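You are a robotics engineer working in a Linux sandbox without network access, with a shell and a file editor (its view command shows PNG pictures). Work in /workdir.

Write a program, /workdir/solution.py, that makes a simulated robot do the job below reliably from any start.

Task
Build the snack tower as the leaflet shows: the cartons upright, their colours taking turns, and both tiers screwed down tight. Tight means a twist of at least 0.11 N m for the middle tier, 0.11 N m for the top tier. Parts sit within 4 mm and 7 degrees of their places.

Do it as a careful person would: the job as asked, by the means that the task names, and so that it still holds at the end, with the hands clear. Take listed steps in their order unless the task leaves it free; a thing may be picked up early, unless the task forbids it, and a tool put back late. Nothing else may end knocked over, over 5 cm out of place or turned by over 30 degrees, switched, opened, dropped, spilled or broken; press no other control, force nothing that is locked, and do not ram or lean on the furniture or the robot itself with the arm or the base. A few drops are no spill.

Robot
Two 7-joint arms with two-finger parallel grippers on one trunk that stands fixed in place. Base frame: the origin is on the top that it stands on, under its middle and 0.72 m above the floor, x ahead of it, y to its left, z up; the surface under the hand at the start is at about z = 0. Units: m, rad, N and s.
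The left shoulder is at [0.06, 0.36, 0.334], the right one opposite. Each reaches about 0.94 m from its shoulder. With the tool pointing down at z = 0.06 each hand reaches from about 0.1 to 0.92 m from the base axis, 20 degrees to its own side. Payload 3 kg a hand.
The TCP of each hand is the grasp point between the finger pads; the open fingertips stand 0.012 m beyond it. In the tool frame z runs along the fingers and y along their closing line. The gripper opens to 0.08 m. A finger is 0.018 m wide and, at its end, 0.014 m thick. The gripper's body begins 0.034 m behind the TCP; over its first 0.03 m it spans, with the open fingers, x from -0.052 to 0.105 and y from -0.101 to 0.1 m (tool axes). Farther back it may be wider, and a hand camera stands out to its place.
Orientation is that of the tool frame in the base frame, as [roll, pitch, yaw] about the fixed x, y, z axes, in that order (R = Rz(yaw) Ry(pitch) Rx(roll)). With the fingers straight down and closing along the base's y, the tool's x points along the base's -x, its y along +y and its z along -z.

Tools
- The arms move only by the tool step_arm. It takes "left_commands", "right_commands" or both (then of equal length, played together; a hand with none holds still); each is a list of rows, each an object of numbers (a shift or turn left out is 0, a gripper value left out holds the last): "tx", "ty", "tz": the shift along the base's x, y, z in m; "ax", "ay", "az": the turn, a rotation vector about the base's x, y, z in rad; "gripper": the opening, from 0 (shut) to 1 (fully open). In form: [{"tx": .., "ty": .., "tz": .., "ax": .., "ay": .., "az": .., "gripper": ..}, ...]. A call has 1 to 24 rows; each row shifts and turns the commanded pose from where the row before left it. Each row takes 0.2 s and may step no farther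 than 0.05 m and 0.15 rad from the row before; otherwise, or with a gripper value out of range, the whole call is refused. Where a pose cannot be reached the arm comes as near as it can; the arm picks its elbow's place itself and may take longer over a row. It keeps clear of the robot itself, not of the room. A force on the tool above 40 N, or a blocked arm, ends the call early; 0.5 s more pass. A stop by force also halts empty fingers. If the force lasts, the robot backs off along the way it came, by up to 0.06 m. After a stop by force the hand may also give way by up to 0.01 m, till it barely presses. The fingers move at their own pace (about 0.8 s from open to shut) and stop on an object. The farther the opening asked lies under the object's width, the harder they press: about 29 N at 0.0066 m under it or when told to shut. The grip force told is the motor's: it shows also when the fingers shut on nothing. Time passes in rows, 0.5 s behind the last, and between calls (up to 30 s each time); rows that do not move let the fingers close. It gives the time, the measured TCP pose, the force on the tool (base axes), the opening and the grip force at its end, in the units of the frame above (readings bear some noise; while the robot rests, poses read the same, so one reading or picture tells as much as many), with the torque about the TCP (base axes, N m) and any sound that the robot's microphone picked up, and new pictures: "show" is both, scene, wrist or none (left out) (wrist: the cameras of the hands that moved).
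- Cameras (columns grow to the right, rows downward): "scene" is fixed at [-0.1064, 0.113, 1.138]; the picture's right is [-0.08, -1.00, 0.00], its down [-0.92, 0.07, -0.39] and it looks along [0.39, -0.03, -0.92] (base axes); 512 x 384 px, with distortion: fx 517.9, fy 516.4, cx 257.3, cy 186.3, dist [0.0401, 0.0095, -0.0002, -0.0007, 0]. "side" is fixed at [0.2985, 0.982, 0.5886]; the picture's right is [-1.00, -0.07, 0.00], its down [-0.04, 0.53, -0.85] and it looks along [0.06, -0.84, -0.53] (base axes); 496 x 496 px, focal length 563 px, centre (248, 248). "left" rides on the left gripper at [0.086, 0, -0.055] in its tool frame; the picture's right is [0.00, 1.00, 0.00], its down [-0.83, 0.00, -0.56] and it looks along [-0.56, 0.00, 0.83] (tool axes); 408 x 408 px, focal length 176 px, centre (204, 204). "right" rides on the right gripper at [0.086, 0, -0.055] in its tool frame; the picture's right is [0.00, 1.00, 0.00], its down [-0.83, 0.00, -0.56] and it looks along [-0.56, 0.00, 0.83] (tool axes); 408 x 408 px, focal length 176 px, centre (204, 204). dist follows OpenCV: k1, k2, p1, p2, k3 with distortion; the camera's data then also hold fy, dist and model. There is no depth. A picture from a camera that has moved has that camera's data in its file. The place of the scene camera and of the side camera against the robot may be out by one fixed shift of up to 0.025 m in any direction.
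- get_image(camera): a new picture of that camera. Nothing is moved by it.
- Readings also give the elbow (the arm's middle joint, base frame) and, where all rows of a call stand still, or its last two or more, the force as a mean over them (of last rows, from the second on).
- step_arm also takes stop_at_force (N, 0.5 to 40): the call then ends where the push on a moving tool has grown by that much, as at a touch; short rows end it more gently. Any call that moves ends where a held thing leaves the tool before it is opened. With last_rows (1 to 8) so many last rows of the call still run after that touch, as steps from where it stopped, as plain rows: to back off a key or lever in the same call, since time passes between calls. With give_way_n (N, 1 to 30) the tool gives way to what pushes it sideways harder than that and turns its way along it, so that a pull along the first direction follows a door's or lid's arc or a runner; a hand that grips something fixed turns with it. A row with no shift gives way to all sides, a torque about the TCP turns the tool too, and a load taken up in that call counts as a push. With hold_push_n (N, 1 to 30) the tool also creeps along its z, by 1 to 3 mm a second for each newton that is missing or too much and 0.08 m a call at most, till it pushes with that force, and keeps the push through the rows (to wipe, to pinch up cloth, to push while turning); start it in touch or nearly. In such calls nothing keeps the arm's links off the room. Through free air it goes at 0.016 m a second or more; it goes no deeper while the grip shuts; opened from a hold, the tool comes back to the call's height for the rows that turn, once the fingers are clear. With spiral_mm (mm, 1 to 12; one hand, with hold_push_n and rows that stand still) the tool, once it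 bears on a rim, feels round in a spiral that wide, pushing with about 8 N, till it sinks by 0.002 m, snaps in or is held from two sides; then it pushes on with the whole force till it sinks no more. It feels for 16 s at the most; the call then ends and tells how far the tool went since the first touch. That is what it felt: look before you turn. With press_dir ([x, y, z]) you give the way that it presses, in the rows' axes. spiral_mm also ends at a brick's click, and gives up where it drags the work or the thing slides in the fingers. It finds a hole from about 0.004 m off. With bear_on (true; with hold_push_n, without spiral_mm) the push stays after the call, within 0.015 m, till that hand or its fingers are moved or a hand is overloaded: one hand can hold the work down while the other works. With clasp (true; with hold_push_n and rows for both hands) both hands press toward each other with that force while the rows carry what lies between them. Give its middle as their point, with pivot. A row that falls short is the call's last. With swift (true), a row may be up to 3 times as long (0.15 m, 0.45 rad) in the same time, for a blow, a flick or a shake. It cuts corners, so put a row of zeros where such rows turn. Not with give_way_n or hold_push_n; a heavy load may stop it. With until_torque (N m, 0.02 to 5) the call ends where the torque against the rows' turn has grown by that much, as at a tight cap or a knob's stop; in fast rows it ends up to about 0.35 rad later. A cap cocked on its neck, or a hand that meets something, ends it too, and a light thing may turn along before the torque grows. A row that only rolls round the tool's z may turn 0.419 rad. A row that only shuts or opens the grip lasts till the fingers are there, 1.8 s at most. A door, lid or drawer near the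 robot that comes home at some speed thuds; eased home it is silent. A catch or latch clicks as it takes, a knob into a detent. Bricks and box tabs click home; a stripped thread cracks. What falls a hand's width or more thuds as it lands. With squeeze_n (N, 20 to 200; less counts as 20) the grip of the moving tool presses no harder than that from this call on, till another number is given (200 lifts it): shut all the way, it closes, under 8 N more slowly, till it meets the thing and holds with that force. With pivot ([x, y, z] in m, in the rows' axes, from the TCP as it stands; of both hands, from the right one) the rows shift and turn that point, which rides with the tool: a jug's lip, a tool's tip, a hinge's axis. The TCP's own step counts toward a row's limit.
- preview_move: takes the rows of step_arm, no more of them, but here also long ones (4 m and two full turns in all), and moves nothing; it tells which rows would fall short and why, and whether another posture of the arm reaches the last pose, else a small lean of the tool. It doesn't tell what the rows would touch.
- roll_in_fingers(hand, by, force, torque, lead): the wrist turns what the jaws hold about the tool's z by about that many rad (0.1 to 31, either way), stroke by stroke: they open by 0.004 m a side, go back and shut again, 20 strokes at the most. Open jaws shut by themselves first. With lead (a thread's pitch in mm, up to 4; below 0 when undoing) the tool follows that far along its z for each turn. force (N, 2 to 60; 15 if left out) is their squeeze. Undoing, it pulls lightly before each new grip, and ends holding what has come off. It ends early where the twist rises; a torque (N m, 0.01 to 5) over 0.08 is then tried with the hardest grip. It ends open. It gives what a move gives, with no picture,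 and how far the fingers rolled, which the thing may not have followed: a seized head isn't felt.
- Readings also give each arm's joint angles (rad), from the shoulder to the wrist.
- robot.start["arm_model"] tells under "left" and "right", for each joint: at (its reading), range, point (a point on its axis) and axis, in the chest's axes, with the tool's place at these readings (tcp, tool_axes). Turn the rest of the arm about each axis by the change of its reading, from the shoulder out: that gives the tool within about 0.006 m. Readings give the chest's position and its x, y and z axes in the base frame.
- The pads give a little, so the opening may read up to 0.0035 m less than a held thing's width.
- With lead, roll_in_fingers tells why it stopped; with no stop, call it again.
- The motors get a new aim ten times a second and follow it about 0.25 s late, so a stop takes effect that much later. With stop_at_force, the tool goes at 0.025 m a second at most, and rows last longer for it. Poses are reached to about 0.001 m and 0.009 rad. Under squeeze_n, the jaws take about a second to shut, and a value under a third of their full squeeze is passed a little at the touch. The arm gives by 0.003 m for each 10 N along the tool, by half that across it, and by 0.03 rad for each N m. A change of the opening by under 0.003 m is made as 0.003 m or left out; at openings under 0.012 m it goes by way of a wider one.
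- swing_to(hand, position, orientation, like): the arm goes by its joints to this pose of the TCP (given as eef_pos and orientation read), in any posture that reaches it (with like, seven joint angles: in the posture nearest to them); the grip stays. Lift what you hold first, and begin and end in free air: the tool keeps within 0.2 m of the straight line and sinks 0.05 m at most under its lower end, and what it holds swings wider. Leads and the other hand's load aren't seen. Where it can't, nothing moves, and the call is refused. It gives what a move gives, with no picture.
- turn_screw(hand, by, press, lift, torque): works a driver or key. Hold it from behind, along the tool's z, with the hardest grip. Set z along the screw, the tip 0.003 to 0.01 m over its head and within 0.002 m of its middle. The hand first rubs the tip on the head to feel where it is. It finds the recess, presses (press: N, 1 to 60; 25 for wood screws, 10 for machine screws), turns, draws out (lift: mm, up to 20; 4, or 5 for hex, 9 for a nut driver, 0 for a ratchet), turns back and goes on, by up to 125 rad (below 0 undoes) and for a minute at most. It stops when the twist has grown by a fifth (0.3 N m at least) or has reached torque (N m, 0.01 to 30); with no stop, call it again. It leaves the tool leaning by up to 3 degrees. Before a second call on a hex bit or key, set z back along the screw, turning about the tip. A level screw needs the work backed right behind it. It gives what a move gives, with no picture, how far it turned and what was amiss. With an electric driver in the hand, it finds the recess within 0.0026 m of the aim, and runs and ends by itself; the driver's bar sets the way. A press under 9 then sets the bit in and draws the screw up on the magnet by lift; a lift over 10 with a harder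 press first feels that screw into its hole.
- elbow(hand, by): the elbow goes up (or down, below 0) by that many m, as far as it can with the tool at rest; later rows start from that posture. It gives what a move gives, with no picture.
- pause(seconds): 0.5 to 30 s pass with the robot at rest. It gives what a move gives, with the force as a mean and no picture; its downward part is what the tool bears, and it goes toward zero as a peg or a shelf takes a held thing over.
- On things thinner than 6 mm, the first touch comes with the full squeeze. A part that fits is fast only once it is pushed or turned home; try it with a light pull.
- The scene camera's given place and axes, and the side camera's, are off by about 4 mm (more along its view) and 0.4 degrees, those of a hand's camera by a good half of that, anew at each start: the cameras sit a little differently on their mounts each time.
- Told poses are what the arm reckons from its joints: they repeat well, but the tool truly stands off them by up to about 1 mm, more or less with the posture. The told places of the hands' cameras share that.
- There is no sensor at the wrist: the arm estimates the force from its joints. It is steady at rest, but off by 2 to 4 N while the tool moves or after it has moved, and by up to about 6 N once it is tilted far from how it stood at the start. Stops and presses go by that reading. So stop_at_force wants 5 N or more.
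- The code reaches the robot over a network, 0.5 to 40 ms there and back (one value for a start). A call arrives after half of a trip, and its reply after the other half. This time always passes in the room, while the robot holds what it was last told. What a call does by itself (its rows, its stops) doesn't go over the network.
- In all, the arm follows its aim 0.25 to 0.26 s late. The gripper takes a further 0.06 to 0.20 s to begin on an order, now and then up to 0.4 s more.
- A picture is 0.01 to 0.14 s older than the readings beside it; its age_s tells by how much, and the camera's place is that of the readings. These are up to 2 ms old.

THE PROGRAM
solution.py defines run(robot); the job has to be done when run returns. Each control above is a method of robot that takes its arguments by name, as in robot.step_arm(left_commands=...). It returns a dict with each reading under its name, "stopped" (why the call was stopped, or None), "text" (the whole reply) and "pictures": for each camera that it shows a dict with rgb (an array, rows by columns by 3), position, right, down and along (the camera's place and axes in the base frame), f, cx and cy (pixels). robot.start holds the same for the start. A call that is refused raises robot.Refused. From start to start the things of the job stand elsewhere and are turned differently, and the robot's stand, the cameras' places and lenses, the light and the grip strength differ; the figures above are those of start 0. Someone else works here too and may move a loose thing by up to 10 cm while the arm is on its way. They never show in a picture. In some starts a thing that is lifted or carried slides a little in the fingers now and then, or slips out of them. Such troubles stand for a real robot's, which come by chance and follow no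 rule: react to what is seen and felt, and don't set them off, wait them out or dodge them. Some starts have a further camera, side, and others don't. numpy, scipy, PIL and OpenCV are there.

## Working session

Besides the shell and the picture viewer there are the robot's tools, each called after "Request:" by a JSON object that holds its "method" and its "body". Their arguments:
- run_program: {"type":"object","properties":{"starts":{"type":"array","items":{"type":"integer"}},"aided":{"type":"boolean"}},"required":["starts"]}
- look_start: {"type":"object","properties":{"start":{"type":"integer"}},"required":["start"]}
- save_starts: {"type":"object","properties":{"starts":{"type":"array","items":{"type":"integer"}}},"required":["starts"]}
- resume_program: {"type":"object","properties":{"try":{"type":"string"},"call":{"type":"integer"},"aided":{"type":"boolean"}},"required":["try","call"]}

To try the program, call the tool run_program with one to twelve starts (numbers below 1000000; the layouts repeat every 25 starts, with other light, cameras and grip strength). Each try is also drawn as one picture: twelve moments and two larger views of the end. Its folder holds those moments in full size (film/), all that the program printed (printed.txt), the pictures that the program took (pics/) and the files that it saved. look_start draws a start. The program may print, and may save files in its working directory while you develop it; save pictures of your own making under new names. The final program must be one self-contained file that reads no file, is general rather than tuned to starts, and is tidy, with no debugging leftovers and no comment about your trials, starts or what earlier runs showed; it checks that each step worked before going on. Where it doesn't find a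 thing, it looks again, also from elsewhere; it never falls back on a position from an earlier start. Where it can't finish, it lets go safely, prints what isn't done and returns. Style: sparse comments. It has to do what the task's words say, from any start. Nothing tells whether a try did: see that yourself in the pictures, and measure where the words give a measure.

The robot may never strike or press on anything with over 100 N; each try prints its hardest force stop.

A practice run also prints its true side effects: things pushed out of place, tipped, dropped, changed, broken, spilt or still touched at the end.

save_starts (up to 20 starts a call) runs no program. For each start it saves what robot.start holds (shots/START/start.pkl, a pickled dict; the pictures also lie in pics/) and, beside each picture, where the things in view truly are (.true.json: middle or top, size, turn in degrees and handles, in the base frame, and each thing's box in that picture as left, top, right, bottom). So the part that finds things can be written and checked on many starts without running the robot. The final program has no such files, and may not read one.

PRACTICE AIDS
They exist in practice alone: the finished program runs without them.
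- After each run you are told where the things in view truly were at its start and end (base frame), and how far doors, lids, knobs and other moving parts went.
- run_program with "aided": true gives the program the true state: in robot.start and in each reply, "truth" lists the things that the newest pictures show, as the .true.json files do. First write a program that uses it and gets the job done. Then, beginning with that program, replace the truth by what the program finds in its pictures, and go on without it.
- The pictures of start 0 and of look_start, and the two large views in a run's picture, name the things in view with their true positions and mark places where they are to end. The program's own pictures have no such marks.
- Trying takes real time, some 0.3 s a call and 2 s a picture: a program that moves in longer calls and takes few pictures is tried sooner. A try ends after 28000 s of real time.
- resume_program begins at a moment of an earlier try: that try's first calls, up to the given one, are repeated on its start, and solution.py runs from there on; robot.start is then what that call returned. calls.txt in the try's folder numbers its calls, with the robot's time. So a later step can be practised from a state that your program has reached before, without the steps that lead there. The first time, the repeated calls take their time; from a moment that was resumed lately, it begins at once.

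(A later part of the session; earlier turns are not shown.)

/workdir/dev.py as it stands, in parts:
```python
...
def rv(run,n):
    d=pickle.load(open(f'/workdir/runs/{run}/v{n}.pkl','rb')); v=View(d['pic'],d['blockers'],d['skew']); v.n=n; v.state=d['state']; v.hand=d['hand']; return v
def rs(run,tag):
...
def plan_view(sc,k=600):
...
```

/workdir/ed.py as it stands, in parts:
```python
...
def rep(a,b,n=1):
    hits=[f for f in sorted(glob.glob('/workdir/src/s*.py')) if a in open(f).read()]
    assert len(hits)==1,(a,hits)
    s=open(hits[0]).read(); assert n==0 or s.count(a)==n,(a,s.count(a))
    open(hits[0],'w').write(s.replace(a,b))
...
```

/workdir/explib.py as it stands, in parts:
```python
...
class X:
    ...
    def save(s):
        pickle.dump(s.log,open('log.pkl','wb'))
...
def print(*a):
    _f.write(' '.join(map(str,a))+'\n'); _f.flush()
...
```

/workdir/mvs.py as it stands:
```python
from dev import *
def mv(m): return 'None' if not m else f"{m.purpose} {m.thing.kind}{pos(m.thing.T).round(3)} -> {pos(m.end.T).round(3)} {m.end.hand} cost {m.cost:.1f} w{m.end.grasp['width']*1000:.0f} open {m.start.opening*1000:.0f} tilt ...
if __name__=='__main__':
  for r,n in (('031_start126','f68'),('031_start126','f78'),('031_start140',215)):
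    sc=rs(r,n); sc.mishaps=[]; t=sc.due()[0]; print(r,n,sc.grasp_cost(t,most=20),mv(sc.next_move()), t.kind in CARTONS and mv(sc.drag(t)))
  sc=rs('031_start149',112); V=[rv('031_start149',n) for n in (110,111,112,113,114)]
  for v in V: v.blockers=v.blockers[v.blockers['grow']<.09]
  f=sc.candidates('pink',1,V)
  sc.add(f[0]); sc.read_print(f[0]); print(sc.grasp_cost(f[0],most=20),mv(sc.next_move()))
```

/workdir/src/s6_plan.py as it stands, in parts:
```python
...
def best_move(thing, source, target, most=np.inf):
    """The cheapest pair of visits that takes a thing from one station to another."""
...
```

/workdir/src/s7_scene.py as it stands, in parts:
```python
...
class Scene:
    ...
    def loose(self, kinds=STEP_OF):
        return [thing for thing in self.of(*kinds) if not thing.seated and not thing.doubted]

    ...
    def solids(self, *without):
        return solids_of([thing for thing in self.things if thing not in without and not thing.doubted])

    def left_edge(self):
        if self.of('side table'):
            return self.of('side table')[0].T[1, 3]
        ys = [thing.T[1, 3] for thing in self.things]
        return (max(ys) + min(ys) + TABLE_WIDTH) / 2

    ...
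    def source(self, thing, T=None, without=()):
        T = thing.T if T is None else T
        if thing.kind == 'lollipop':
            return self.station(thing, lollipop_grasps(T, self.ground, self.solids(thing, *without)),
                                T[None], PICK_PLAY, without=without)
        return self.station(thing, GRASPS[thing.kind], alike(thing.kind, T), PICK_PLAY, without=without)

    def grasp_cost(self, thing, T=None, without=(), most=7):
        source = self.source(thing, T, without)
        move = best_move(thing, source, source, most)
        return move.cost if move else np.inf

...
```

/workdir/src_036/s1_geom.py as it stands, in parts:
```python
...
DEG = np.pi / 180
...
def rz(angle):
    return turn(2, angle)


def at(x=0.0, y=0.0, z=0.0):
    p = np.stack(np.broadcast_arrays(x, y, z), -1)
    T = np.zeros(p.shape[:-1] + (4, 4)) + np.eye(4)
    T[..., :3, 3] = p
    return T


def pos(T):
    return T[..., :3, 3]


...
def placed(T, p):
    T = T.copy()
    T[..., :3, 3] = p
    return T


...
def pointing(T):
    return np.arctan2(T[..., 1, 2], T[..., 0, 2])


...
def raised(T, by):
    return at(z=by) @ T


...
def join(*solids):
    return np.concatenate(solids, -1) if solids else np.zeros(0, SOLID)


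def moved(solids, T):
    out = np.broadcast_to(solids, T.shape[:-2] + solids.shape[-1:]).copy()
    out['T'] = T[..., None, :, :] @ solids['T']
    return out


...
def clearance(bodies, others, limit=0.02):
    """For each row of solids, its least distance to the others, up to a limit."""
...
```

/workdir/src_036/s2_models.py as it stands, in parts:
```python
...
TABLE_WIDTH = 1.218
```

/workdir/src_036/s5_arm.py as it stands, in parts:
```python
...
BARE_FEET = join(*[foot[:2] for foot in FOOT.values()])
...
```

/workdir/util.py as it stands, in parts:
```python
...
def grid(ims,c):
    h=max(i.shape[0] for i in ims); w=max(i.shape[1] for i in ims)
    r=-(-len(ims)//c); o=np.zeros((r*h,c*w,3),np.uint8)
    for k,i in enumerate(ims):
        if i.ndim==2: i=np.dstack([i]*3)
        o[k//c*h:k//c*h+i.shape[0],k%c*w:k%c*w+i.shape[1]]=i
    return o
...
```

```bash
cd /workdir && cat src/s6_plan.py
```

```text
# ---------------------------------------------------------------- grasps

# The tool's pose in a thing's frame, the width held, the extra opening needed to get there, and how poor the hold is.
GRASP = np.dtype([('T', float, (4, 4)), ('width', float), ('spare', float), ('cost', float)])
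FROM_PAD = DOWN @ at(z=-0.003)
PICK_PLAY, PUT_PLAY, PUSH_PLAY = (0.003, 0.008), (0.0025, 0.0045), (0.004,)
HOOP_BITE = 0.018
PAD_POINTS = np.stack(mesh(np.linspace(-0.0075, 0.0075, 6), [0], np.linspace(-0.0045, 0.0105, 6)), 1)


def grasp_rows(kind, T, width, cost, spare=0.0):
    rows = np.zeros(len(T), GRASP)
    rows['T'], rows['width'], rows['spare'], rows['cost'] = T, width, spare, cost
    rows = rows[rows['cost'] < 4]
    return rows[clearance(moved(hand_solids(width)[6:], rows['T']), SHAPES[kind].solids) > 0.007]


def carton_grasps(kind):
    found = []
    for frame in (np.eye(4), rz(np.pi / 2), rx(np.pi / 2), rx(-np.pi / 2)):
        half = np.abs(CARTONS[kind] @ axes(frame)) / 2
        if half[1] > 0.03:
            continue
        spots = [h - np.array([0.011, 0.006] if h > 0.015 else [0.006, 0.002]) for h in half[::2]]
        x, z, pitch = mesh(*[np.r_[0, s, -s] for s in spots], np.arange(-180, 180, 10) * DEG)
        local = at(x, 0, z) @ ry(pitch) @ FROM_PAD
        bearing = np.clip((half - np.abs(apply(local, PAD_POINTS))).min(2) / 0.003 + 0.5, 0, 1).mean(1)
        T = frame @ local
        found.append(grasp_rows(kind, T, 2 * half[1], 2 * (1 - bearing) + 9 * (bearing < 0.5) + 15 * np.abs(x)))
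    return np.concatenate(found)


def post_grasps(kind, width, heights):
    z, pitch = mesh(heights, np.arange(-50, 51, 10) * DEG)
    return grasp_rows(kind, at(z=z) @ ry(pitch) @ FROM_PAD, width, np.abs(pitch) + 50 * (z - heights[0]))


def hoop_grasps():
    """By the wall; where the hoop hangs aslant on the cartons, the hand has to lean outward to keep clear of them."""
    yaw, out, pitch, flip = mesh(np.arange(-150, 151, 15) * DEG, np.array([0, 14, 26]) * DEG,
                                 np.arange(-30, 31, 15) * DEG, [0, np.pi])
    T = rz(yaw) @ at(0, HOOP_RADIUS, 0.014) @ rx(-out) @ ry(pitch) @ rz(flip) @ FROM_PAD
    cost = 4 * np.abs(pitch) + 4 * out + 1.5 * np.abs(np.cos(3 * yaw)) + 0.5 * np.abs(np.sin(yaw))
    return grasp_rows('hoop', T, 0.002, cost, HOOP_BITE * out)


def squared_up(grasp):
    """A grasp of the hoop as it is once the pads have shut on the wall."""
    shut = grasp.copy()
    shut['T'], shut['spare'] = dipped(grasp['T'], grasp['T'], np.eye(4), grasp['spare'] / HOOP_BITE), 0
    return shut


def dipped(T, tool, hoop, angle):
    """A pose turned about its own origin so that the hoop's side away from the tool goes down."""
    return nudged(T, np.r_[0, 0, 0, angle * unit(cross(hoop[:3, 2], pos(hoop - tool)))])


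def lollipop_grasps(T, ground, others):
    """By the head or by the stick; fingers that come askew open wider and turn it as they shut, which needs room."""
    def from_above(spot, lowest):
        yaw, pitch, low = mesh(np.arange(0, 360, 6) * DEG, np.arange(-60, 61, 10) * DEG, lowest)
        rise = 0.009 * (np.cos(pitch) + np.abs(np.sin(pitch))) + low
        G = inv(T) @ at(*spot) @ at(z=rise) @ rz(yaw) @ ry(pitch) @ FROM_PAD
        return G, np.arcsin(np.minimum(np.abs(G[:, 2, 1]), 0.99)), rise

    G, skew, rise = from_above(pos(T), np.array([0.003, 0.0055, 0.0092]) - HEAD)
    neck = np.maximum((0.009 * np.sin(skew) + 0.004) / np.cos(skew) - HEAD, 0)
    costs = 3 * np.sin(skew) ** 2 + (rise / 0.0055) ** 2 + 9 * (skew > 0.96) + 9 * (rise > 0.0077)
    found = [grasp_rows('lollipop', G, 2 * HEAD, costs, 2 * neck)]
    for along, low in ((0.034, -0.0037), (0.046, -0.0025)):
        spot = pos(T @ at(z=-along))
        G, skew, _ = from_above(spot, [max(low, ground(spot) + 0.0018 - spot[2])])
        costs = 30 * along + skew ** 2 + 9 * (skew > 1.1) + 9 * (np.abs(G[:, 2, 2]) > 0.75)
        rows = grasp_rows('lollipop', G, 0.0036, costs, 0.02 * np.tan(skew))
        swivel = (heading(T @ rows['T']) - pointing(T) + np.pi / 2) % np.pi - np.pi / 2
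        turned = at(*spot + 0.003 * UP) @ rz(swivel) @ at(*-spot) @ T
        rows['cost'] += 3 * (clearance(moved(SHAPES['lollipop'].solids, turned), others, 0) < -0.004)
        widths = [rows['width'] + rows['spare'] + 2 * play for play in PICK_PLAY]
        found.append(rows[clearance(join(*[hand_at(rows['T'], w) for w in widths]),
                                    SHAPES['lollipop'].solids[:2]) > 0.001])
    return np.concatenate(found)


def unsure(grasps):
    """Which grasps of a lollipop leave it open where the stick points."""
    return (grasps['spare'] > 0.001) | (grasps['width'] < HEAD)


def roller_poses(T, face):
    """Shut fingertips on a lollipop's head: their end or its edge lies in a plane, trailing along that one's x."""
    yaw, tilt = mesh(np.arange(4) * np.pi / 2, np.arange(-45, 46, 15) * DEG)
    across = np.where(np.cos(2 * yaw) > 0, 0.012, 0.009)
    tips = at(*pos(T)) @ face @ at(z=HEAD + 0.0015) @ rx(tilt) @ at(across - 0.019, across * np.sign(tilt))
    return grasp_rows('lollipop', inv(T) @ tips @ rz(yaw) @ DOWN @ at(z=-0.012),
                      0, 100 * across + np.abs(tilt), -2 * PUSH_PLAY[0])


def presser_poses(carton, spot):
    """Shut fingertips with their lowest edge over a spot."""
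    side, tilt, yaw = mesh(np.arange(0, 360, 30) * DEG, np.arange(10, 56, 15) * DEG, [0, np.pi])
    tips = at(*spot + 0.0015 * UP) @ rz(side) @ ry(tilt) @ at(-0.009)
    return grasp_rows(carton.kind, inv(carton.T) @ tips @ rz(yaw) @ DOWN @ at(z=-0.012), 0, tilt, -2 * PUSH_PLAY[0])


def pusher_poses(thing, way, ground):
    """Shut fingers behind a thing, in the form of grasps."""
    leans = np.array([0, 20, -20, 40, -40]) * DEG
    yaw, pitch, roll, high, behind = mesh(np.arange(4) * np.pi / 2, leans, leans, [0.004, 0.0115], [0.014, 0.02, 0.028])
    T = at(*pos(thing.T)) @ way @ at(-extent(thing.solids[:1], way[None, None, :3, 0])[0, 0] - behind)
    T = T @ rz(yaw) @ ry(pitch) @ rx(roll) @ DOWN @ at(z=-0.008)
    corners = np.stack(mesh([-0.009, 0.009], [-0.0145, 0.0145], [0.012]), 1)
    T = raised(T, ground + high - apply(T, corners)[..., 2].min(1))
    touching = clearance(moved(hand_solids(0)[:6], T), thing.solids) < 0.003
    cost = 30 * behind + 60 * high + 0.5 * (np.abs(pitch) + np.abs(roll)) + 9 * touching
    return grasp_rows(thing.kind, inv(thing.T) @ T, 0, cost, -2 * PUSH_PLAY[0])


GRASPS = {kind: carton_grasps(kind) for kind in CARTONS}
GRASPS.update(middle=post_grasps('middle', 0.03, [0.051]),
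              top=post_grasps('top', 0.04, [0.023, 0.028]), hoop=hoop_grasps())


def alike(kind, poses):
    """Poses together with all those in which the thing looks the same."""
    count = {'hoop': 1, 'middle': 12, 'top': 12, 'lollipop': 24}.get(kind, 2)
    return (poses[..., None, :, :] @ around(count)).reshape(-1, 4, 4)


# ---------------------------------------------------------------- planning

HOVER = 0.09
# The hoop goes out of round in a squeeze, so it is carried canted in a gap between the pads.
HOOP_GAP, CANT = 0.005, 14 * DEG
SHUT_HAND = join(hand_solids(0)[:6], grown(hand_solids(0)[6:], 0.003))


def hand_at(T, width):
    """The hand's solids, with some room to spare round its body, for poses and openings."""
    solids = moved(SHUT_HAND, T)
    spread = (T[..., :3, 1] * np.asarray(width)[..., None] / 2)[..., None, :]
    solids['T'][..., :3, :3, 3] += spread
    solids['T'][..., 3:6, :3, 3] -= spread
    return solids


def room_solids(far_edge, left_edge):
    return join(block((-1, 1), (-1.5, 1.5), (-0.2, 0)), block((far_edge - 0.02, 1), (-1.5, 1.5), (0, 1.5)), POLE,
                block((-1, far_edge - 0.14), (left_edge + 0.015, 1.5), (0, 0.042)),
                block((-1, 1), (-1.5, left_edge - TABLE_WIDTH), (0, 1.5)))


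class Space:
    """What one arm has to keep clear of."""

    def __init__(self, hand, solids, other_q=PARKED):
        self.hand = hand
        other_arm = grown(arm_solids(OTHER[hand], other_q[None], SHUT_HAND)[0], 0.02)
        self.solids = join(solids, other_arm, FOOT[OTHER[hand]], ball(pos(SHOULDER[OTHER[hand]]), 0.125))
        self.bare = join(solids, other_arm, BARE_FEET)

    def room(self, q, carried, limit=0.02):
        arm, load = np.split(arm_solids(self.hand, q, carried), [len(LINK_BALLS) + len(SHUT_HAND)], 1)
        arm['grow'][:, :len(LINK_BALLS)] += 0.006
        pairs = (arm[:, 8:], self.solids), (arm[:, FIRST_FOREARM_BALL:], FOOT[self.hand]), (load, self.bare)
        return np.min([clearance(moving, fixed, limit) for moving, fixed in pairs if moving.size], 0)

    def line(self, q, goal, carried):
        """The posture after a straight move to a pose, if the arm can make it without a touch."""
        path = follow(self.hand, q, goal)
        return path[-1] if path is not None and self.room(path[1:], carried, 0.002).min() > 0.0005 else None

    def swings(self, a, b, carried, least):
        q = np.linspace(a, b, int(np.abs((b - a) * [1, 1, 1, 1, 0.5, 0.5, 0.3]).max() / 0.04) + 3)
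        return self.room(q[1:-1], carried, least + 0.001).min() >= least

    def hover(self, q, carried):
        """A posture above this one that a single swing joins to it, or None."""
        T = tool_at(self.hand, q)
        away = at(*0.05 * unit(min((pos(T - shoulder) * (1, 1, 0) for shoulder in SHOULDER.values()), key=norm)))
        goals = raised(T, HOVER), raised(T, HOVER / 3) @ at(z=-HOVER), away @ raised(T, HOVER)
        for above in sorted((eased(self.hand, q, goal) for goal in goals), key=lambda above: above[1] - q[1] > 0.25):
            ways = np.linspace(0, offset(tool_at(self.hand, above), T), 12)[1:]
            swept = moved(carried, np.array([nudged(T, way) for way in ways]))
            if clearance(swept, self.bare, 0.003).min() > 0.002 and self.swings(q, above, carried, 0.002):
                if self.room(above[None], carried)[0] > 0.008:
                    return above
        return None

    def retreats(self, q):
        T = tool_at(self.hand, q)
        home = unit(pos(SHOULDER[self.hand] - T) * (0.5, 1, 0))
        shifts = 0.06 * UP, 0.14 * UP, 0.24 * UP, 0.06 * UP + 0.13 * home, (0, 0.12 * np.sign(home[1]), 0)
        folded = np.r_[q[0], READY[1:6], q[6]], np.r_[q[0], PARKED[1:4], q[4:]], np.r_[PARKED[:4], q[4:]]
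        return [eased(self.hand, q, at(*shift) @ T) for shift in shifts] + list(folded)

    def effort(self, way):
        """Short ways are best, with the hand low and the elbow not far back."""
        length, height = (np.abs(np.diff(way, axis=0)).max(1) + 0.5).sum(), tool_at(self.hand, way)[:, 2, 3].max()
        return length + 4 * height + 10 * np.maximum(PARKED[1] - way[:, 1], 0).sum()

    def route(self, start, end, carried):
        """Postures to swing through from one to another, or None."""
        room = self.room(np.array([start, end]), carried, 0.023).min()
        least = room - min(0.003, abs(room) / 2)
        if self.swings(start, end, carried, least):
            return [end]
        vias = [self.retreats(q) for q in (start, (start + end) / 2, end)]
        ways = [[start] + [q for q in way if q is not None] + [end]
                for way in itertools.product(*[[None] + v for v in vias])]
        ways.sort(key=lambda way: self.effort(np.array(way)))
        for margin in (least, min(least, 0.004)):
            known = {}
            for way in ways:
                for a, b in zip(way, way[1:]):
                    if (id(a), id(b)) not in known:
                        known[id(a), id(b)] = self.swings(a, b, carried, margin)
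                    if not known[id(a), id(b)]:
                        break
                else:
                    return way[1:]
        return None


class Visit:
    """A hand at a thing: the thing's pose, the grasp, the play beside each pad and the arm's postures."""

    def __init__(self, hand, kind, T, grasp, play):
        self.hand, self.kind, self.T, self.grasp = hand, kind, T, grasp
        self.opening = grasp['width'] + grasp['spare'] + 2 * play
        self.tool, self.load = T @ grasp['T'], moved(SHAPES[kind].solids, inv(grasp['T']))
        self.lift = 0.04 if kind == 'lollipop' and lean(T) < 0.3 else 0.026 + 0.15 * lean(T) * (kind == 'hoop')
        backs = np.arange(0.015, 0.051, 0.005)
        free = clearance(moved(block((-0.01, 0.01), (-0.03, 0.03), (-0.03, 0.012)), at(z=-backs)), self.load) > 0.004
        self.back = at(z=-backs[free.argmax() if free.any() else -1])
        self.q = self.empty_hover = self.laden_hover = self.cost = None

    def reach(self, space):
        """Looks for a posture from which the arm can leave, both with the thing and without."""
        T, fingers = self.tool, hand_at(np.eye(4), self.opening)
        options = postures(self.hand, T)[:30]
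        options = options[space.room(options, fingers[6:], 0.003) > 0.001] if len(options) else options
        for _ in range(3):
            if not len(options):
                break
            self.q, options = options[0], options[np.abs(options - options[0]).max(1) > 0.4]
            ends = space.line(self.q, T @ self.back, fingers), space.line(self.q, raised(T, self.lift), fingers)
            if self.kind == 'hoop':
                ends += space.line(self.q, dipped(raised(T, 0.01), T, self.T, -CANT), hand_at(np.eye(4), 0)[6:]),
            if all(end is not None for end in ends):
                self.empty_hover = space.hover(ends[0], fingers)
                self.laden_hover = space.hover(ends[1], join(fingers, self.load))
                if self.empty_hover is not None and self.laden_hover is not None:
                    return True
        return False


class Station:
    """The costs of holding a thing at some poses, by hand, pose and grasp; checked only as far as needed."""

    def __init__(self, kind, grasps, poses, solids, plays, costs, mishaps):
        self.kind, self.grasps, self.poses, self.plays = kind, grasps, poses, plays
        self.solids = join(solids, *FOOT.values())
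        self.spaces = [Space(hand, solids) for hand in HANDS]
        along = apply(placed(poses, 0), grasps['T'][:, :3, 2])
        tilt = np.arccos(np.clip(-along[..., 2], -1, 1))
        wrist = apply(poses, pos(grasps['T'])) - FLANGE[2, 3] * along
        reach = np.array([norm(wrist - pos(SHOULDER[hand])) for hand in HANDS])
        self.cost = 0.6 * tilt ** 2 + 6 * (reach - 0.48) ** 2 + 8 * np.maximum(0.32 - reach, 0) + costs
        for hand, tool in mishaps:
            cameras = apply(poses, pos(grasps['T'] @ MOUNT))
            away = norm(wrist - pos(tool @ inv(FLANGE))) + norm(cameras - pos(tool @ MOUNT))
            self.cost[HANDS.index(hand)] += np.exp(-(away / 0.1) ** 2)
        self.cost[(tilt > 95 * DEG) | (reach < 0.16) | (reach > 0.79)] = np.inf
        self.play, self.visits = np.zeros(tilt.shape), {}
        self.best = self.cost.min(1)

    def fit_hand(self, p, g):
        tools, width = self.poses[p] @ self.grasps['T'][g], self.grasps['width'][g] + self.grasps['spare'][g]
        room = np.zeros((len(self.plays), len(p)))
        for k, play in enumerate(self.plays):
            wanted = room[k - 1] >= self.plays[k - 1] if k else np.ones(len(p), bool)
            room[k, wanted] = clearance(hand_at(tools[wanted], width[wanted] + 2 * play), self.solids, min(play, 0.005))
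        self.play[p, g], room = np.array(self.plays)[room.argmax(0)], room.max(0)
        self.cost[:, p, g] += np.where(room < 0.0008, np.inf, 2 * (np.maximum(0.004 - room, 0) / 0.003) ** 2)
        self.best[:, np.unique(g)] = self.cost[:, :, np.unique(g)].min(1)

    def fit_arm(self, h, p, g):
        visit = self.visits[h, p, g] = Visit(HANDS[h], self.kind, self.poses[p], self.grasps[g], self.play[p, g])
        self.cost[h, p, g] += max(awkwardness(visit.q) - 1, 0) if visit.reach(self.spaces[h]) else np.inf
        visit.cost, self.best[h, g] = self.cost[h, p, g], self.cost[h, :, g].min()

    def settled(self, h, g, elsewhere):
        """Checks the most promising visit with this hand and grasp a step further; gives it once it has passed."""
        p = self.cost[h, :, g].argmin()
        if not self.play[p, g]:
            near = np.union1d(np.argsort((self.best + elsewhere).min(0))[:300], [g])
            total = np.where(self.play[:, near] > 0, np.inf, (self.cost[:, :, near] + elsewhere[:, None, near]).min(0))
            total[p, near == g] = -1
            order = np.argsort(total, axis=None)[:min(300, np.isfinite(total).sum())]
            self.fit_hand(order // len(near), near[order % len(near)])
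            return None
        if (h, p, g) not in self.visits:
            self.fit_arm(h, p, g)
        return self.visits[h, p, g] if np.isfinite(self.cost[h, p, g]) else None

    def ban(self, T):
        self.cost[:, (np.abs(self.poses[:, :3, 2:] - T[:3, 2:]) < 0.001).all((1, 2))] = np.inf
        self.best = self.cost.min(1)


class InHand:
    """Stands in for the station of a thing that is held already, and for the visit there."""
    cost = 0.0

    def __init__(self, hand, grasps):
        self.grasps, self.best = grasps, np.where(np.array(HANDS)[:, None] == hand, np.zeros(len(grasps)), np.inf)

    def settled(self, *_):
        return self


Move = namedtuple('Move', 'thing start end cost purpose stroke', defaults=['aside', None])


def best_move(thing, source, target, most=np.inf):
    """The cheapest pair of visits that takes a thing from one station to another."""
    move = None
    for count in range(1000):
        total = source.best + target.best + source.grasps['cost']
        h, g = np.unravel_index(total.argmin(), total.shape)
        if not total[h, g] < (move.cost - 0.01 * count if move else most):
            break
        start = source.settled(h, g, target.best + source.grasps['cost'])
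        end = start and target.settled(h, g, source.best + source.grasps['cost'])
        if end and (cost := start.cost + end.cost + source.grasps['cost'][g]) < (move.cost if move else most):
            move = Move(thing, start, end, cost)
    return move


def watch_postures(hand, solids, other_arm, marks):
    """Postures from which a hand's camera sees some marks, one above the other, closely and from sides well apart."""
    space, fingers, found = Space(hand, join(solids, other_arm.ravel())), hand_at(np.eye(4), 0.08), []
    blockers = join(grown(solids, 0.007 * (solids['grow'] != 0)), other_arm[1, :-11], other_arm[1, -5:])
    far, rise, roll, high = mesh([0.13, 0.16, 0.2], np.array([0, 15, 30]) * DEG,
                                 np.arange(8) * np.pi / 4, [0.1, 0.35, 0.6])
    for side in around(18):
        tools = at(*marks[1]) @ side @ ry(np.pi / 2 + rise) @ at(z=-far) @ rz(roll) @ rx(-high) @ inv(MOUNT)
        x, y, z = np.moveaxis(apply(inv(tools @ MOUNT), marks), -1, 0)
        shown = ((np.abs(x) < z) & (-z < y) & (y < np.where(np.abs(x) < 0.3 * z, 0.65, -0.22) * z)).all(1)
        roomy = clearance(moved(fingers, tools), space.solids, 0.03) > 0.022
        costs, options = np.where(shown & roomy, 12 * far + tools[:, 2, 2], np.inf), []
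        for k in [k for k in np.argsort(costs)[:30] if costs[k] < 3]:
            eye = pos(tools[k] @ MOUNT)
            if not blocked(eye, marks, blockers).any():
                arm_behind = blocked(eye, eye + 6 * (marks[1:3] - eye), other_arm[1]).mean()
                options += [(costs[k] + arm_behind + awkwardness(q), q, side[:3, 0])
                            for q in postures(hand, tools[k])[:1]]
        options.sort(key=lambda option: option[0])
        found += itertools.islice((option for option in options
                                   if space.room(option[1][None], fingers, 0.03)[0] > 0.02), 2)

    def cost(posts):
        pairs = itertools.combinations(posts, 2)
        return sum(post[0] - 9 for post in posts) + sum(
            0.3 * np.abs(a[1] - b[1]).max() + 0.7 / (1.001 - abs(a[2] @ b[2])) for a, b in pairs)

    choices = [posts for count in (0, 2, 3) for posts in itertools.combinations(found, count)]
    return [post[1] for post in min(choices, key=cost)]


def outlooks(solids, carried, points, weights, views):
    """Hands and postures, best first, whose cameras show most of some weighted points from sides not yet taken."""
    def shown(cameras):
        local = apply(inv(cameras), points)
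        x, y, z = np.moveaxis(local, -1, 0)
        return (np.abs(x) < z) & (-z < y) & (y < 0.2 * z) & (norm(local) < 0.38)

    earlier = [(unit(pos(view.T) - points), shown(view.T)) for view in views]
    weights = weights * 0.4 ** sum(seen for _, seen in earlier)
    centre = points[(np.exp(-(norm(points[:, None] - points) / 0.12) ** 2) @ weights * weights).argmax()]
    yaw, tilt = mesh(np.arange(0, 360, 45) * DEG, np.array([-15, 10, 35]) * DEG)
    options = []
    for eye in centre + np.vstack([0.24 * UP, 0.21 * UP + 0.13 * around(8)[:, :3, 0],
                                   0.19 * UP + 0.21 * around(8)[:, :3, 0]]):
        gains = weights * ~blocked(eye, points, solids, 0.8)
        for direction, seen in earlier:
            gains = gains * np.where(seen, np.clip(norm(unit(eye - points) - direction) / 0.6, 0, 1), 1)
        tools = at(*eye) @ rz(yaw) @ ry(tilt) @ DOWN @ at(*-pos(MOUNT))
        gains = shown(tools @ MOUNT) @ (gains / norm(points - eye)) * np.cos(tilt)
        options += [(gain * liking, hand, T) for gain, T in zip(gains, tools)
                    for hand, liking in zip(carried, (1, 0.6))]
    spaces = {hand: Space(hand, solids) for hand in carried}
    for _, hand, T in sorted(options, key=lambda option: -option[0]):
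        q = postures(hand, T)[:1]
        if len(q) and awkwardness(q[0]) < 1.2 and spaces[hand].room(q, carried[hand], 0.04)[0] > 0.03:
            yield hand, q[0]
```

```bash
cd /workdir && export OMP_NUM_THREADS=1 && cat > t1.py <<'E'
from mvs import *
R='039_start315'
ims=[]
for tag in ('f12','f262','f274','f281'):
    sc=rs(R,tag); im=plan_view(sc,2000)[int((.72-.42)*2000):int((.72-.04)*2000),int((.75+.15)*2000):int((.75+.5)*2000)]
    ims.append(cv2.resize(im,None,fx=.55,fy=.55,interpolation=cv2.INTER_AREA))
ims+= [np.clip(rv(R,n).rgb,0,255).astype(np.uint8) for n in (259,260,270,279)]
save('a',grid(ims,4))
E
python t1.py
```

```text
(no output)
```

View /workdir/v/a.png

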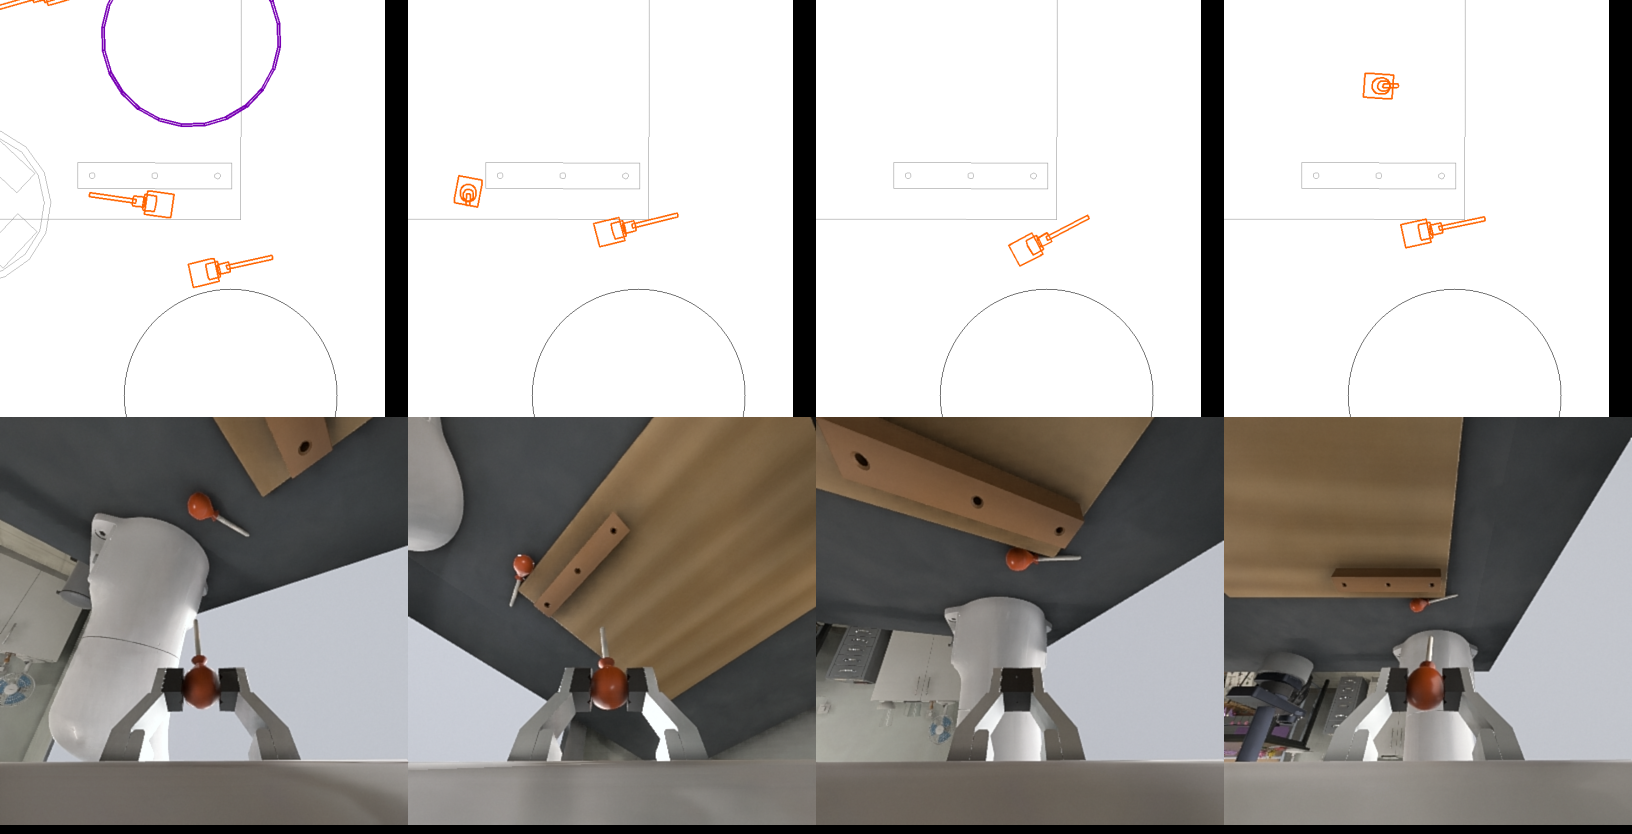

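```bash
cd /workdir && export OMP_NUM_THREADS=1 && grep -n "lollipop\|STICK\|HEAD" src/s2_models.py; grep -n -A4 "def pointing\|def heading\|def lose" src/*.py; grep -n "FOOT\|BARE" src/s5_arm.py; cat src/s8_robot.py | sed -n 40,106p; cat > t2.py <<'E'
from mvs import *
R='039_start315'
sc=rs(R,'f274'); sc.mishaps=[]
t=[t for t in sc.loose(['lollipop'])][0]
print(pos(t.T),pointing(t.T)/DEG, sc.left_edge()-TABLE_WIDTH)
T0=rz(-pointing(t.T))@placed(t.T,0)
print('heading',list(range(0,360,20)))
t0=time.time()
for x,y in ((.172,-.335),(.19,-.335),(.208,-.335),(.19,-.30),(.208,-.30),(.19,-.26),(.208,-.26),(.208,-.22),(.208,-.37),(.208,-.40),(.23,-.40)):
    o=[]
    for a in range(0,360,20):
        T=at(x,y,.0105)@rz(a*DEG)@T0
        ok=clearance(moved(t.shape.solids,raised(T,.001)[None]),join(sc.solids(t),BARE_FEET))[0]>-.001
        o.append(f'{sc.grasp_cost(t,T,most=10):4.1f}' if ok else '   x')
    print(x,y,*o,f'{time.time()-t0:.0f}s',flush=True)
E
python t2.py
```

```text
116:HEAD, STICK = 0.0107, 0.0655
128:SHAPES['lollipop'] = Shape(ball((0, 0, 0), HEAD, 'orange'), drum(0.0072, -0.014, -0.004), drum(0.0045, -0.024, -0.014),
129:                           drum(0.0018, 0.0012 - STICK, -0.022, 'white'), step=0.002)
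src/s1_geom.py:104:def heading(T):
src/s1_geom.py-105-    return np.arctan2(T[..., 1, 0], T[..., 0, 0])
src/s1_geom.py-106-
src/s1_geom.py-107-
src/s1_geom.py:108:def pointing(T):
src/s1_geom.py-109-    return np.arctan2(T[..., 1, 2], T[..., 0, 2])
src/s1_geom.py-110-
src/s1_geom.py-111-
src/s1_geom.py-112-def lean(T):
--
src/s4_find.py:23:    def lose(self, shift=(0, 0, 0)):
src/s4_find.py-24-        """Marks it as one that has to be found afresh, about so far from where it was."""
src/s4_find.py-25-        self.T, self.doubted, self.views, self.right_way_up = at(*shift) @ self.T, True, [], 0.0
src/s4_find.py-26-
src/s4_find.py-27-
--
src/s9_job.py:221:    def lose_held(self):
src/s9_job.py-222-        thing, self.held = self.held, None
src/s9_job.py-223-        thing.lose(pos(self.arms.tool(self.hand) @ self.hold) * (1, 1, 0) + 0.02 * UP - pos(thing.T))
src/s9_job.py-224-
src/s9_job.py-225-    # Handling
24:FOOT = {hand: moved(join(block((-0.154, 0.03), (-0.095, 0.095), (0, 0.03)), drum(0.071, 0, 0.39),
27:BARE_FEET = join(*[foot[:2] for foot in FOOT.values()])
    def tool(self, hand):
        """The tool's pose as its camera's data have it."""
        return nudged(self.told(hand), self.bias[hand])

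    def picture(self, hand):
        self.call('get_image', camera=hand)
        picture, other = self.reading['pictures'][hand], OTHER[hand]
        blockers = join(moved(grown(hand_solids(self.width(hand))[:6], 0.002), self.tool(hand)), BARE_FEET,
                        arm_solids(other, self.q(other)[None], hand_solids(self.width(other)))[0])
        view = View(picture, blockers, self.skew[hand])
        self.bias[hand] = offset(view.tool, self.told(hand))
        return picture, view

    def step(self, goals, shift, spin=0.1, **options):
        """Straight moves of one hand or both in rows of at most that size; tells why they stopped, if they did."""
        ways = {hand: offset(goal, self.tool(hand)) for hand, goal in goals.items()}
        count = max(int(max(norm(way[:3]) / shift, norm(way[3:]) / spin)) + 1 for way in ways.values())
        for left in range(count, 0, -24):
            rows = {f'{hand}_commands': [row(way / count)] * min(left, 24) for hand, way in ways.items()}
            if stopped := self.call('step_arm', **rows, **options):
                return stopped
        return None

    def feel(self, hand, start, goal, force=6.0):
        """Gets onto the line between two poses and creeps along it till its end or a touch; gives the way left."""
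        way, direction = offset(goal, self.tool(hand)), unit(pos(goal - start))
        along = np.r_[direction * (way[:3] @ direction), 0, 0, 0]
        count = int(np.clip(norm(along) / 0.0028 + 1, 1, 22))
        rows = [row((way - along) / 2)] * 2 + [row(along / count)] * count
        self.play(hand, rows, stop_at_force=force)
        return pos(goal - self.tool(hand)) @ direction

    def grip(self, hand, width, squeeze=20):
        if width == 0 or abs(width - self.width(hand)) > 0.001:
            self.play(hand, [{'gripper': float(np.clip(width / 0.08, 0, 1))}], squeeze_n=squeeze)

    def swing(self, hand, q, start=None):
        """Goes to a posture by the joints, in pieces that stay near a straight line and that the robot accepts."""
        start = self.q(hand) if start is None else start
        if np.abs(q - self.q(hand)).max() < 0.004:
            return None
        path = pos(tool_at(hand, np.linspace(start, q, 13)))
        bulge, sag = norm(path - np.linspace(path[0], path[-1], 13)).max(), path[::12, 2].min() - path[:, 2].min()
        if bulge < 0.15 and sag < 0.035:
            with contextlib.suppress(Refusal):
                return self.swing_at_once(hand, q)
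        if np.abs(q - start).max() < 0.25:
            return self.arrive(hand, tool_at(hand, q), self.step({hand: tool_at(hand, q)}, 0.012))
        self.swing(hand, (start + q) / 2, start)
        return self.swing(hand, q, (start + q) / 2)

    def swing_at_once(self, hand, q):
        T = nudged(tool_at(hand, q), -self.bias[hand])
        angles = np.array([np.arctan2(T[2, 1], T[2, 2]), -np.arcsin(np.clip(T[2, 0], -1, 1)), heading(T)])
        stopped = self.call('swing_to', hand=hand, position=pos(T).tolist(),
                            orientation=angles.tolist(), like=q.tolist())
        self.arrive(hand, tool_at(hand, q), stopped)

    def arrive(self, hand, T, stopped):
        if stopped:
            raise Setback(stopped)
        if norm(pos(T - self.tool(hand))) > 0.01:
            raise Refusal('a swing fell short')


def row(step):
    return dict(zip(('tx', 'ty', 'tz', 'ax', 'ay', 'az'), map(float, step)))
[ 0.193  -0.3409  0.0111] 117.7378640421613 -0.5125663281184645
heading [0, 20, 40, 60, 80, 100, 120, 140, 160, 180, 200, 220, 240, 260, 280, 300, 320, 340]
0.172 -0.335    x    x    x  inf  inf  inf  4.3  3.5    x    x    x    x  2.5  3.8  inf  inf  inf    x 1s
0.19 -0.335  inf    x  inf  inf  inf  inf  inf    x    x    x    x    x    x  5.6  2.9  inf  inf  inf 3s
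0.208 -0.335  1.7  2.0  2.9  4.9  7.1  inf    x    x    x    x    x    x    x  inf  inf  3.5  2.9  2.0 4s
0.19 -0.3  1.9  1.8  2.4  3.3  inf  7.2    x    x    x    x    x    x    x  1.9  2.0  2.8  2.6  2.0 6s
0.208 -0.3  1.5  1.8  2.7  4.8  8.2  inf    x    x    x    x    x    x    x  inf  inf  2.8  2.7  1.8 8s
0.19 -0.26  1.3  1.2  1.2  1.2  1.7  2.2    x    x    x    x    x    x    x  1.7  1.7  1.9  2.2  1.5 9s
0.208 -0.26  1.3  1.6  2.1  2.0  7.8  8.4    x    x    x    x    x    x    x  7.8  8.4  1.9  2.4  1.6 13s
0.208 -0.22  0.7  1.1  1.8  1.8  4.2  4.3    x    x    x    x    x    x    x  4.2  4.3  1.7  1.8  1.1 14s
0.208 -0.37  1.9  2.0  2.1  2.7  3.7  inf  5.3  3.1    x    x    x    x    x  3.7  inf  5.3  3.1  2.2 17s
0.208 -0.4  2.2  2.1  2.5  3.3  6.4  inf  inf  3.9  2.9  2.2  2.1    x    x  6.4  inf  inf  3.9  2.9 20s
0.23 -0.4  2.8  2.2  2.0  2.4  3.7  4.1  3.8  2.9  3.1  2.2  2.2    x    x    x    x  5.0  3.2  3.0 25s
```

```bash
cd /workdir && export OMP_NUM_THREADS=1 && cp -r src src_039 && cat ed.py && sed -n 18,30p src/s5_arm.py && python - <<'E'
from ed import *
rep("((0.034, -0.0037), (0.046, -0.0025))","((0.034, -0.0037), (0.046, -0.0025), (0.056, -0.001))")
E
cat > t3.py <<'E'
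from mvs import *
R='039_start315'
tags=sorted([int(os.path.basename(f)[1:-4]) for f in glob.glob(f'runs/{R}/f*.pkl')])
for tag in [12]+[t for t in tags if t>255]:
    sc=rs(R,f'f{tag}'); sc.mishaps=[]
    t=min(sc.loose(['lollipop']),key=lambda t:t.T[0,3]+t.T[2,3]); s=sc.source(t); m=best_move(t,s,s,12)
    print(tag,f'{pointing(t.T)/DEG:.0f}',pos(t.T).round(3),mv(m), m and pos(m.start.grasp['T']).round(3))
E
python t3.py; python t2.py
```

```text
import glob
def rep(a,b,n=1):
    hits=[f for f in sorted(glob.glob('/workdir/src/s*.py')) if a in open(f).read()]
    assert len(hits)==1,(a,hits)
    s=open(hits[0]).read(); assert n==0 or s.count(a)==n,(a,s.count(a))
    open(hits[0],'w').write(s.replace(a,b))
def between(a,z,b):
    hits=[f for f in sorted(glob.glob('/workdir/src/s*.py')) if a in open(f).read()]
    assert len(hits)==1,(a,hits)
    s=open(hits[0]).read(); assert s.count(a)==1; i=s.index(a); j=s.index(z,i+1) if z else len(s)
    open(hits[0],'w').write(s[:i]+b+s[j:])
    (4, 0, 0.075, 0, 0.058), (5, 0, 0.01, 0, 0.06), (5, -0.044, 0, 0, 0.058), (5, -0.088, 0, -0.035, 0.056),
    (5, -0.088, 0, 0.02, 0.052)])
FIRST_FOREARM_BALL = 16
POLE = join(drum(0.05, 0, 1.0), block((0, 0.09), (-0.025, 0.025), (0, 0.2)),
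            block((-0.1, 0.07), (-0.15, 0.15), (0.75, 1)))
# An arm's foot, with the margin that the robot keeps between it and the hands.
FOOT = {hand: moved(join(block((-0.154, 0.03), (-0.095, 0.095), (0, 0.03)), drum(0.071, 0, 0.39),
                         grown(drum(0.001, 0.06, 0.16), 0.096)), T @ at(z=-0.334))
        for hand, T in SHOULDER.items()}
BARE_FEET = join(*[foot[:2] for foot in FOOT.values()])
PARKED, READY = np.array([0, -0.65, 0, 1.85, 0, 1.6, 0]), np.array([0, -0.4, 0, 2.35, 0, 1.2, 0])


12 103 [ 0.172 -0.335  0.011] None None
262 104 [ 0.209 -0.333  0.011] None None
274 118 [ 0.193 -0.341  0.011] None None
281 102 [ 0.208 -0.325  0.011] None None
309 116 [ 0.191 -0.333  0.011] None None
330 116 [ 0.191 -0.333  0.011] None None
337 102 [ 0.208 -0.325  0.011] None None
355 116 [ 0.191 -0.332  0.011] None None
362 68 [ 0.238 -0.319  0.02 ] aside lollipop[ 0.238 -0.319  0.02 ] -> [ 0.238 -0.319  0.02 ] right cost 7.6 w4 open 35 tilt 20 z 0.0242 q [ 0.8  0.6 -0.7  2.7 -2.5 -0.4 -1.1] [-0.013 -0.001 -0.043]
380 100 [ 0.207 -0.319  0.011] aside lollipop[ 0.207 -0.319  0.011] -> [ 0.207 -0.319  0.011] left cost 8.8 w4 open 48 tilt 10 z 0.0152 q [ 1.1  1.1  0.3  1.3 -0.1  0.7 -1.2] [-0.012 -0.    -0.054]
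385 113 [ 0.191 -0.325  0.012] None None
392 72 [ 0.231 -0.318  0.019] aside lollipop[ 0.231 -0.318  0.019] -> [ 0.231 -0.318  0.019] left cost 6.9 w4 open 50 tilt 10 z 0.0166 q [ 1.1  1.1  0.3  1.2 -0.1  0.9 -1.6] [-0.012 -0.    -0.052]
412 151 [ 0.139 -0.353  0.009] None None
[ 0.193  -0.3409  0.0111] 117.7378640421613 -0.5125663281184645
heading [0, 20, 40, 60, 80, 100, 120, 140, 160, 180, 200, 220, 240, 260, 280, 300, 320, 340]
0.172 -0.335    x    x    x  inf  inf  inf  4.3  3.5    x    x    x    x  2.5  2.4  inf  inf  inf    x 2s
0.19 -0.335  inf    x  inf  inf  inf  inf  inf    x    x    x    x    x    x  4.2  2.7  inf  inf  inf 4s
0.208 -0.335  1.7  2.0  2.9  4.9  4.4  inf    x    x    x    x    x    x    x  inf  9.9  3.3  2.9  2.0 6s
0.19 -0.3  1.9  1.8  2.4  3.3  inf  4.8    x    x    x    x    x    x    x  1.9  2.0  2.7  2.6  2.0 8s
0.208 -0.3  1.5  1.8  2.7  4.8  7.9  inf    x    x    x    x    x    x    x  inf  3.5  2.7  2.7  1.8 10s
0.19 -0.26  1.3  1.2  1.2  1.2  1.7  2.2    x    x    x    x    x    x    x  1.7  1.7  1.9  2.2  1.5 12s
0.208 -0.26  1.3  1.6  2.1  2.0  7.0  8.4    x    x    x    x    x    x    x  7.8  3.2  1.9  2.4  1.6 15s
0.208 -0.22  0.7  1.1  1.8  1.8  4.0  4.3    x    x    x    x    x    x    x  4.2  3.1  1.7  1.8  1.1 17s
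0.208 -0.37  1.9  2.0  2.1  2.7  3.7  inf  4.9  3.1    x    x    x    x    x  3.7  7.2  5.3  3.1  2.2 19s
0.208 -0.4  2.2  2.1  2.5  3.3  6.4  inf  inf  3.9  2.9  2.2  2.1    x    x  6.4  5.9  inf  3.9  2.9 24s
0.23 -0.4  2.8  2.2  2.0  2.4  3.7  4.1  3.8  2.9  3.1  2.2  2.2    x    x    x    x  3.8  3.2  3.0 28s
```

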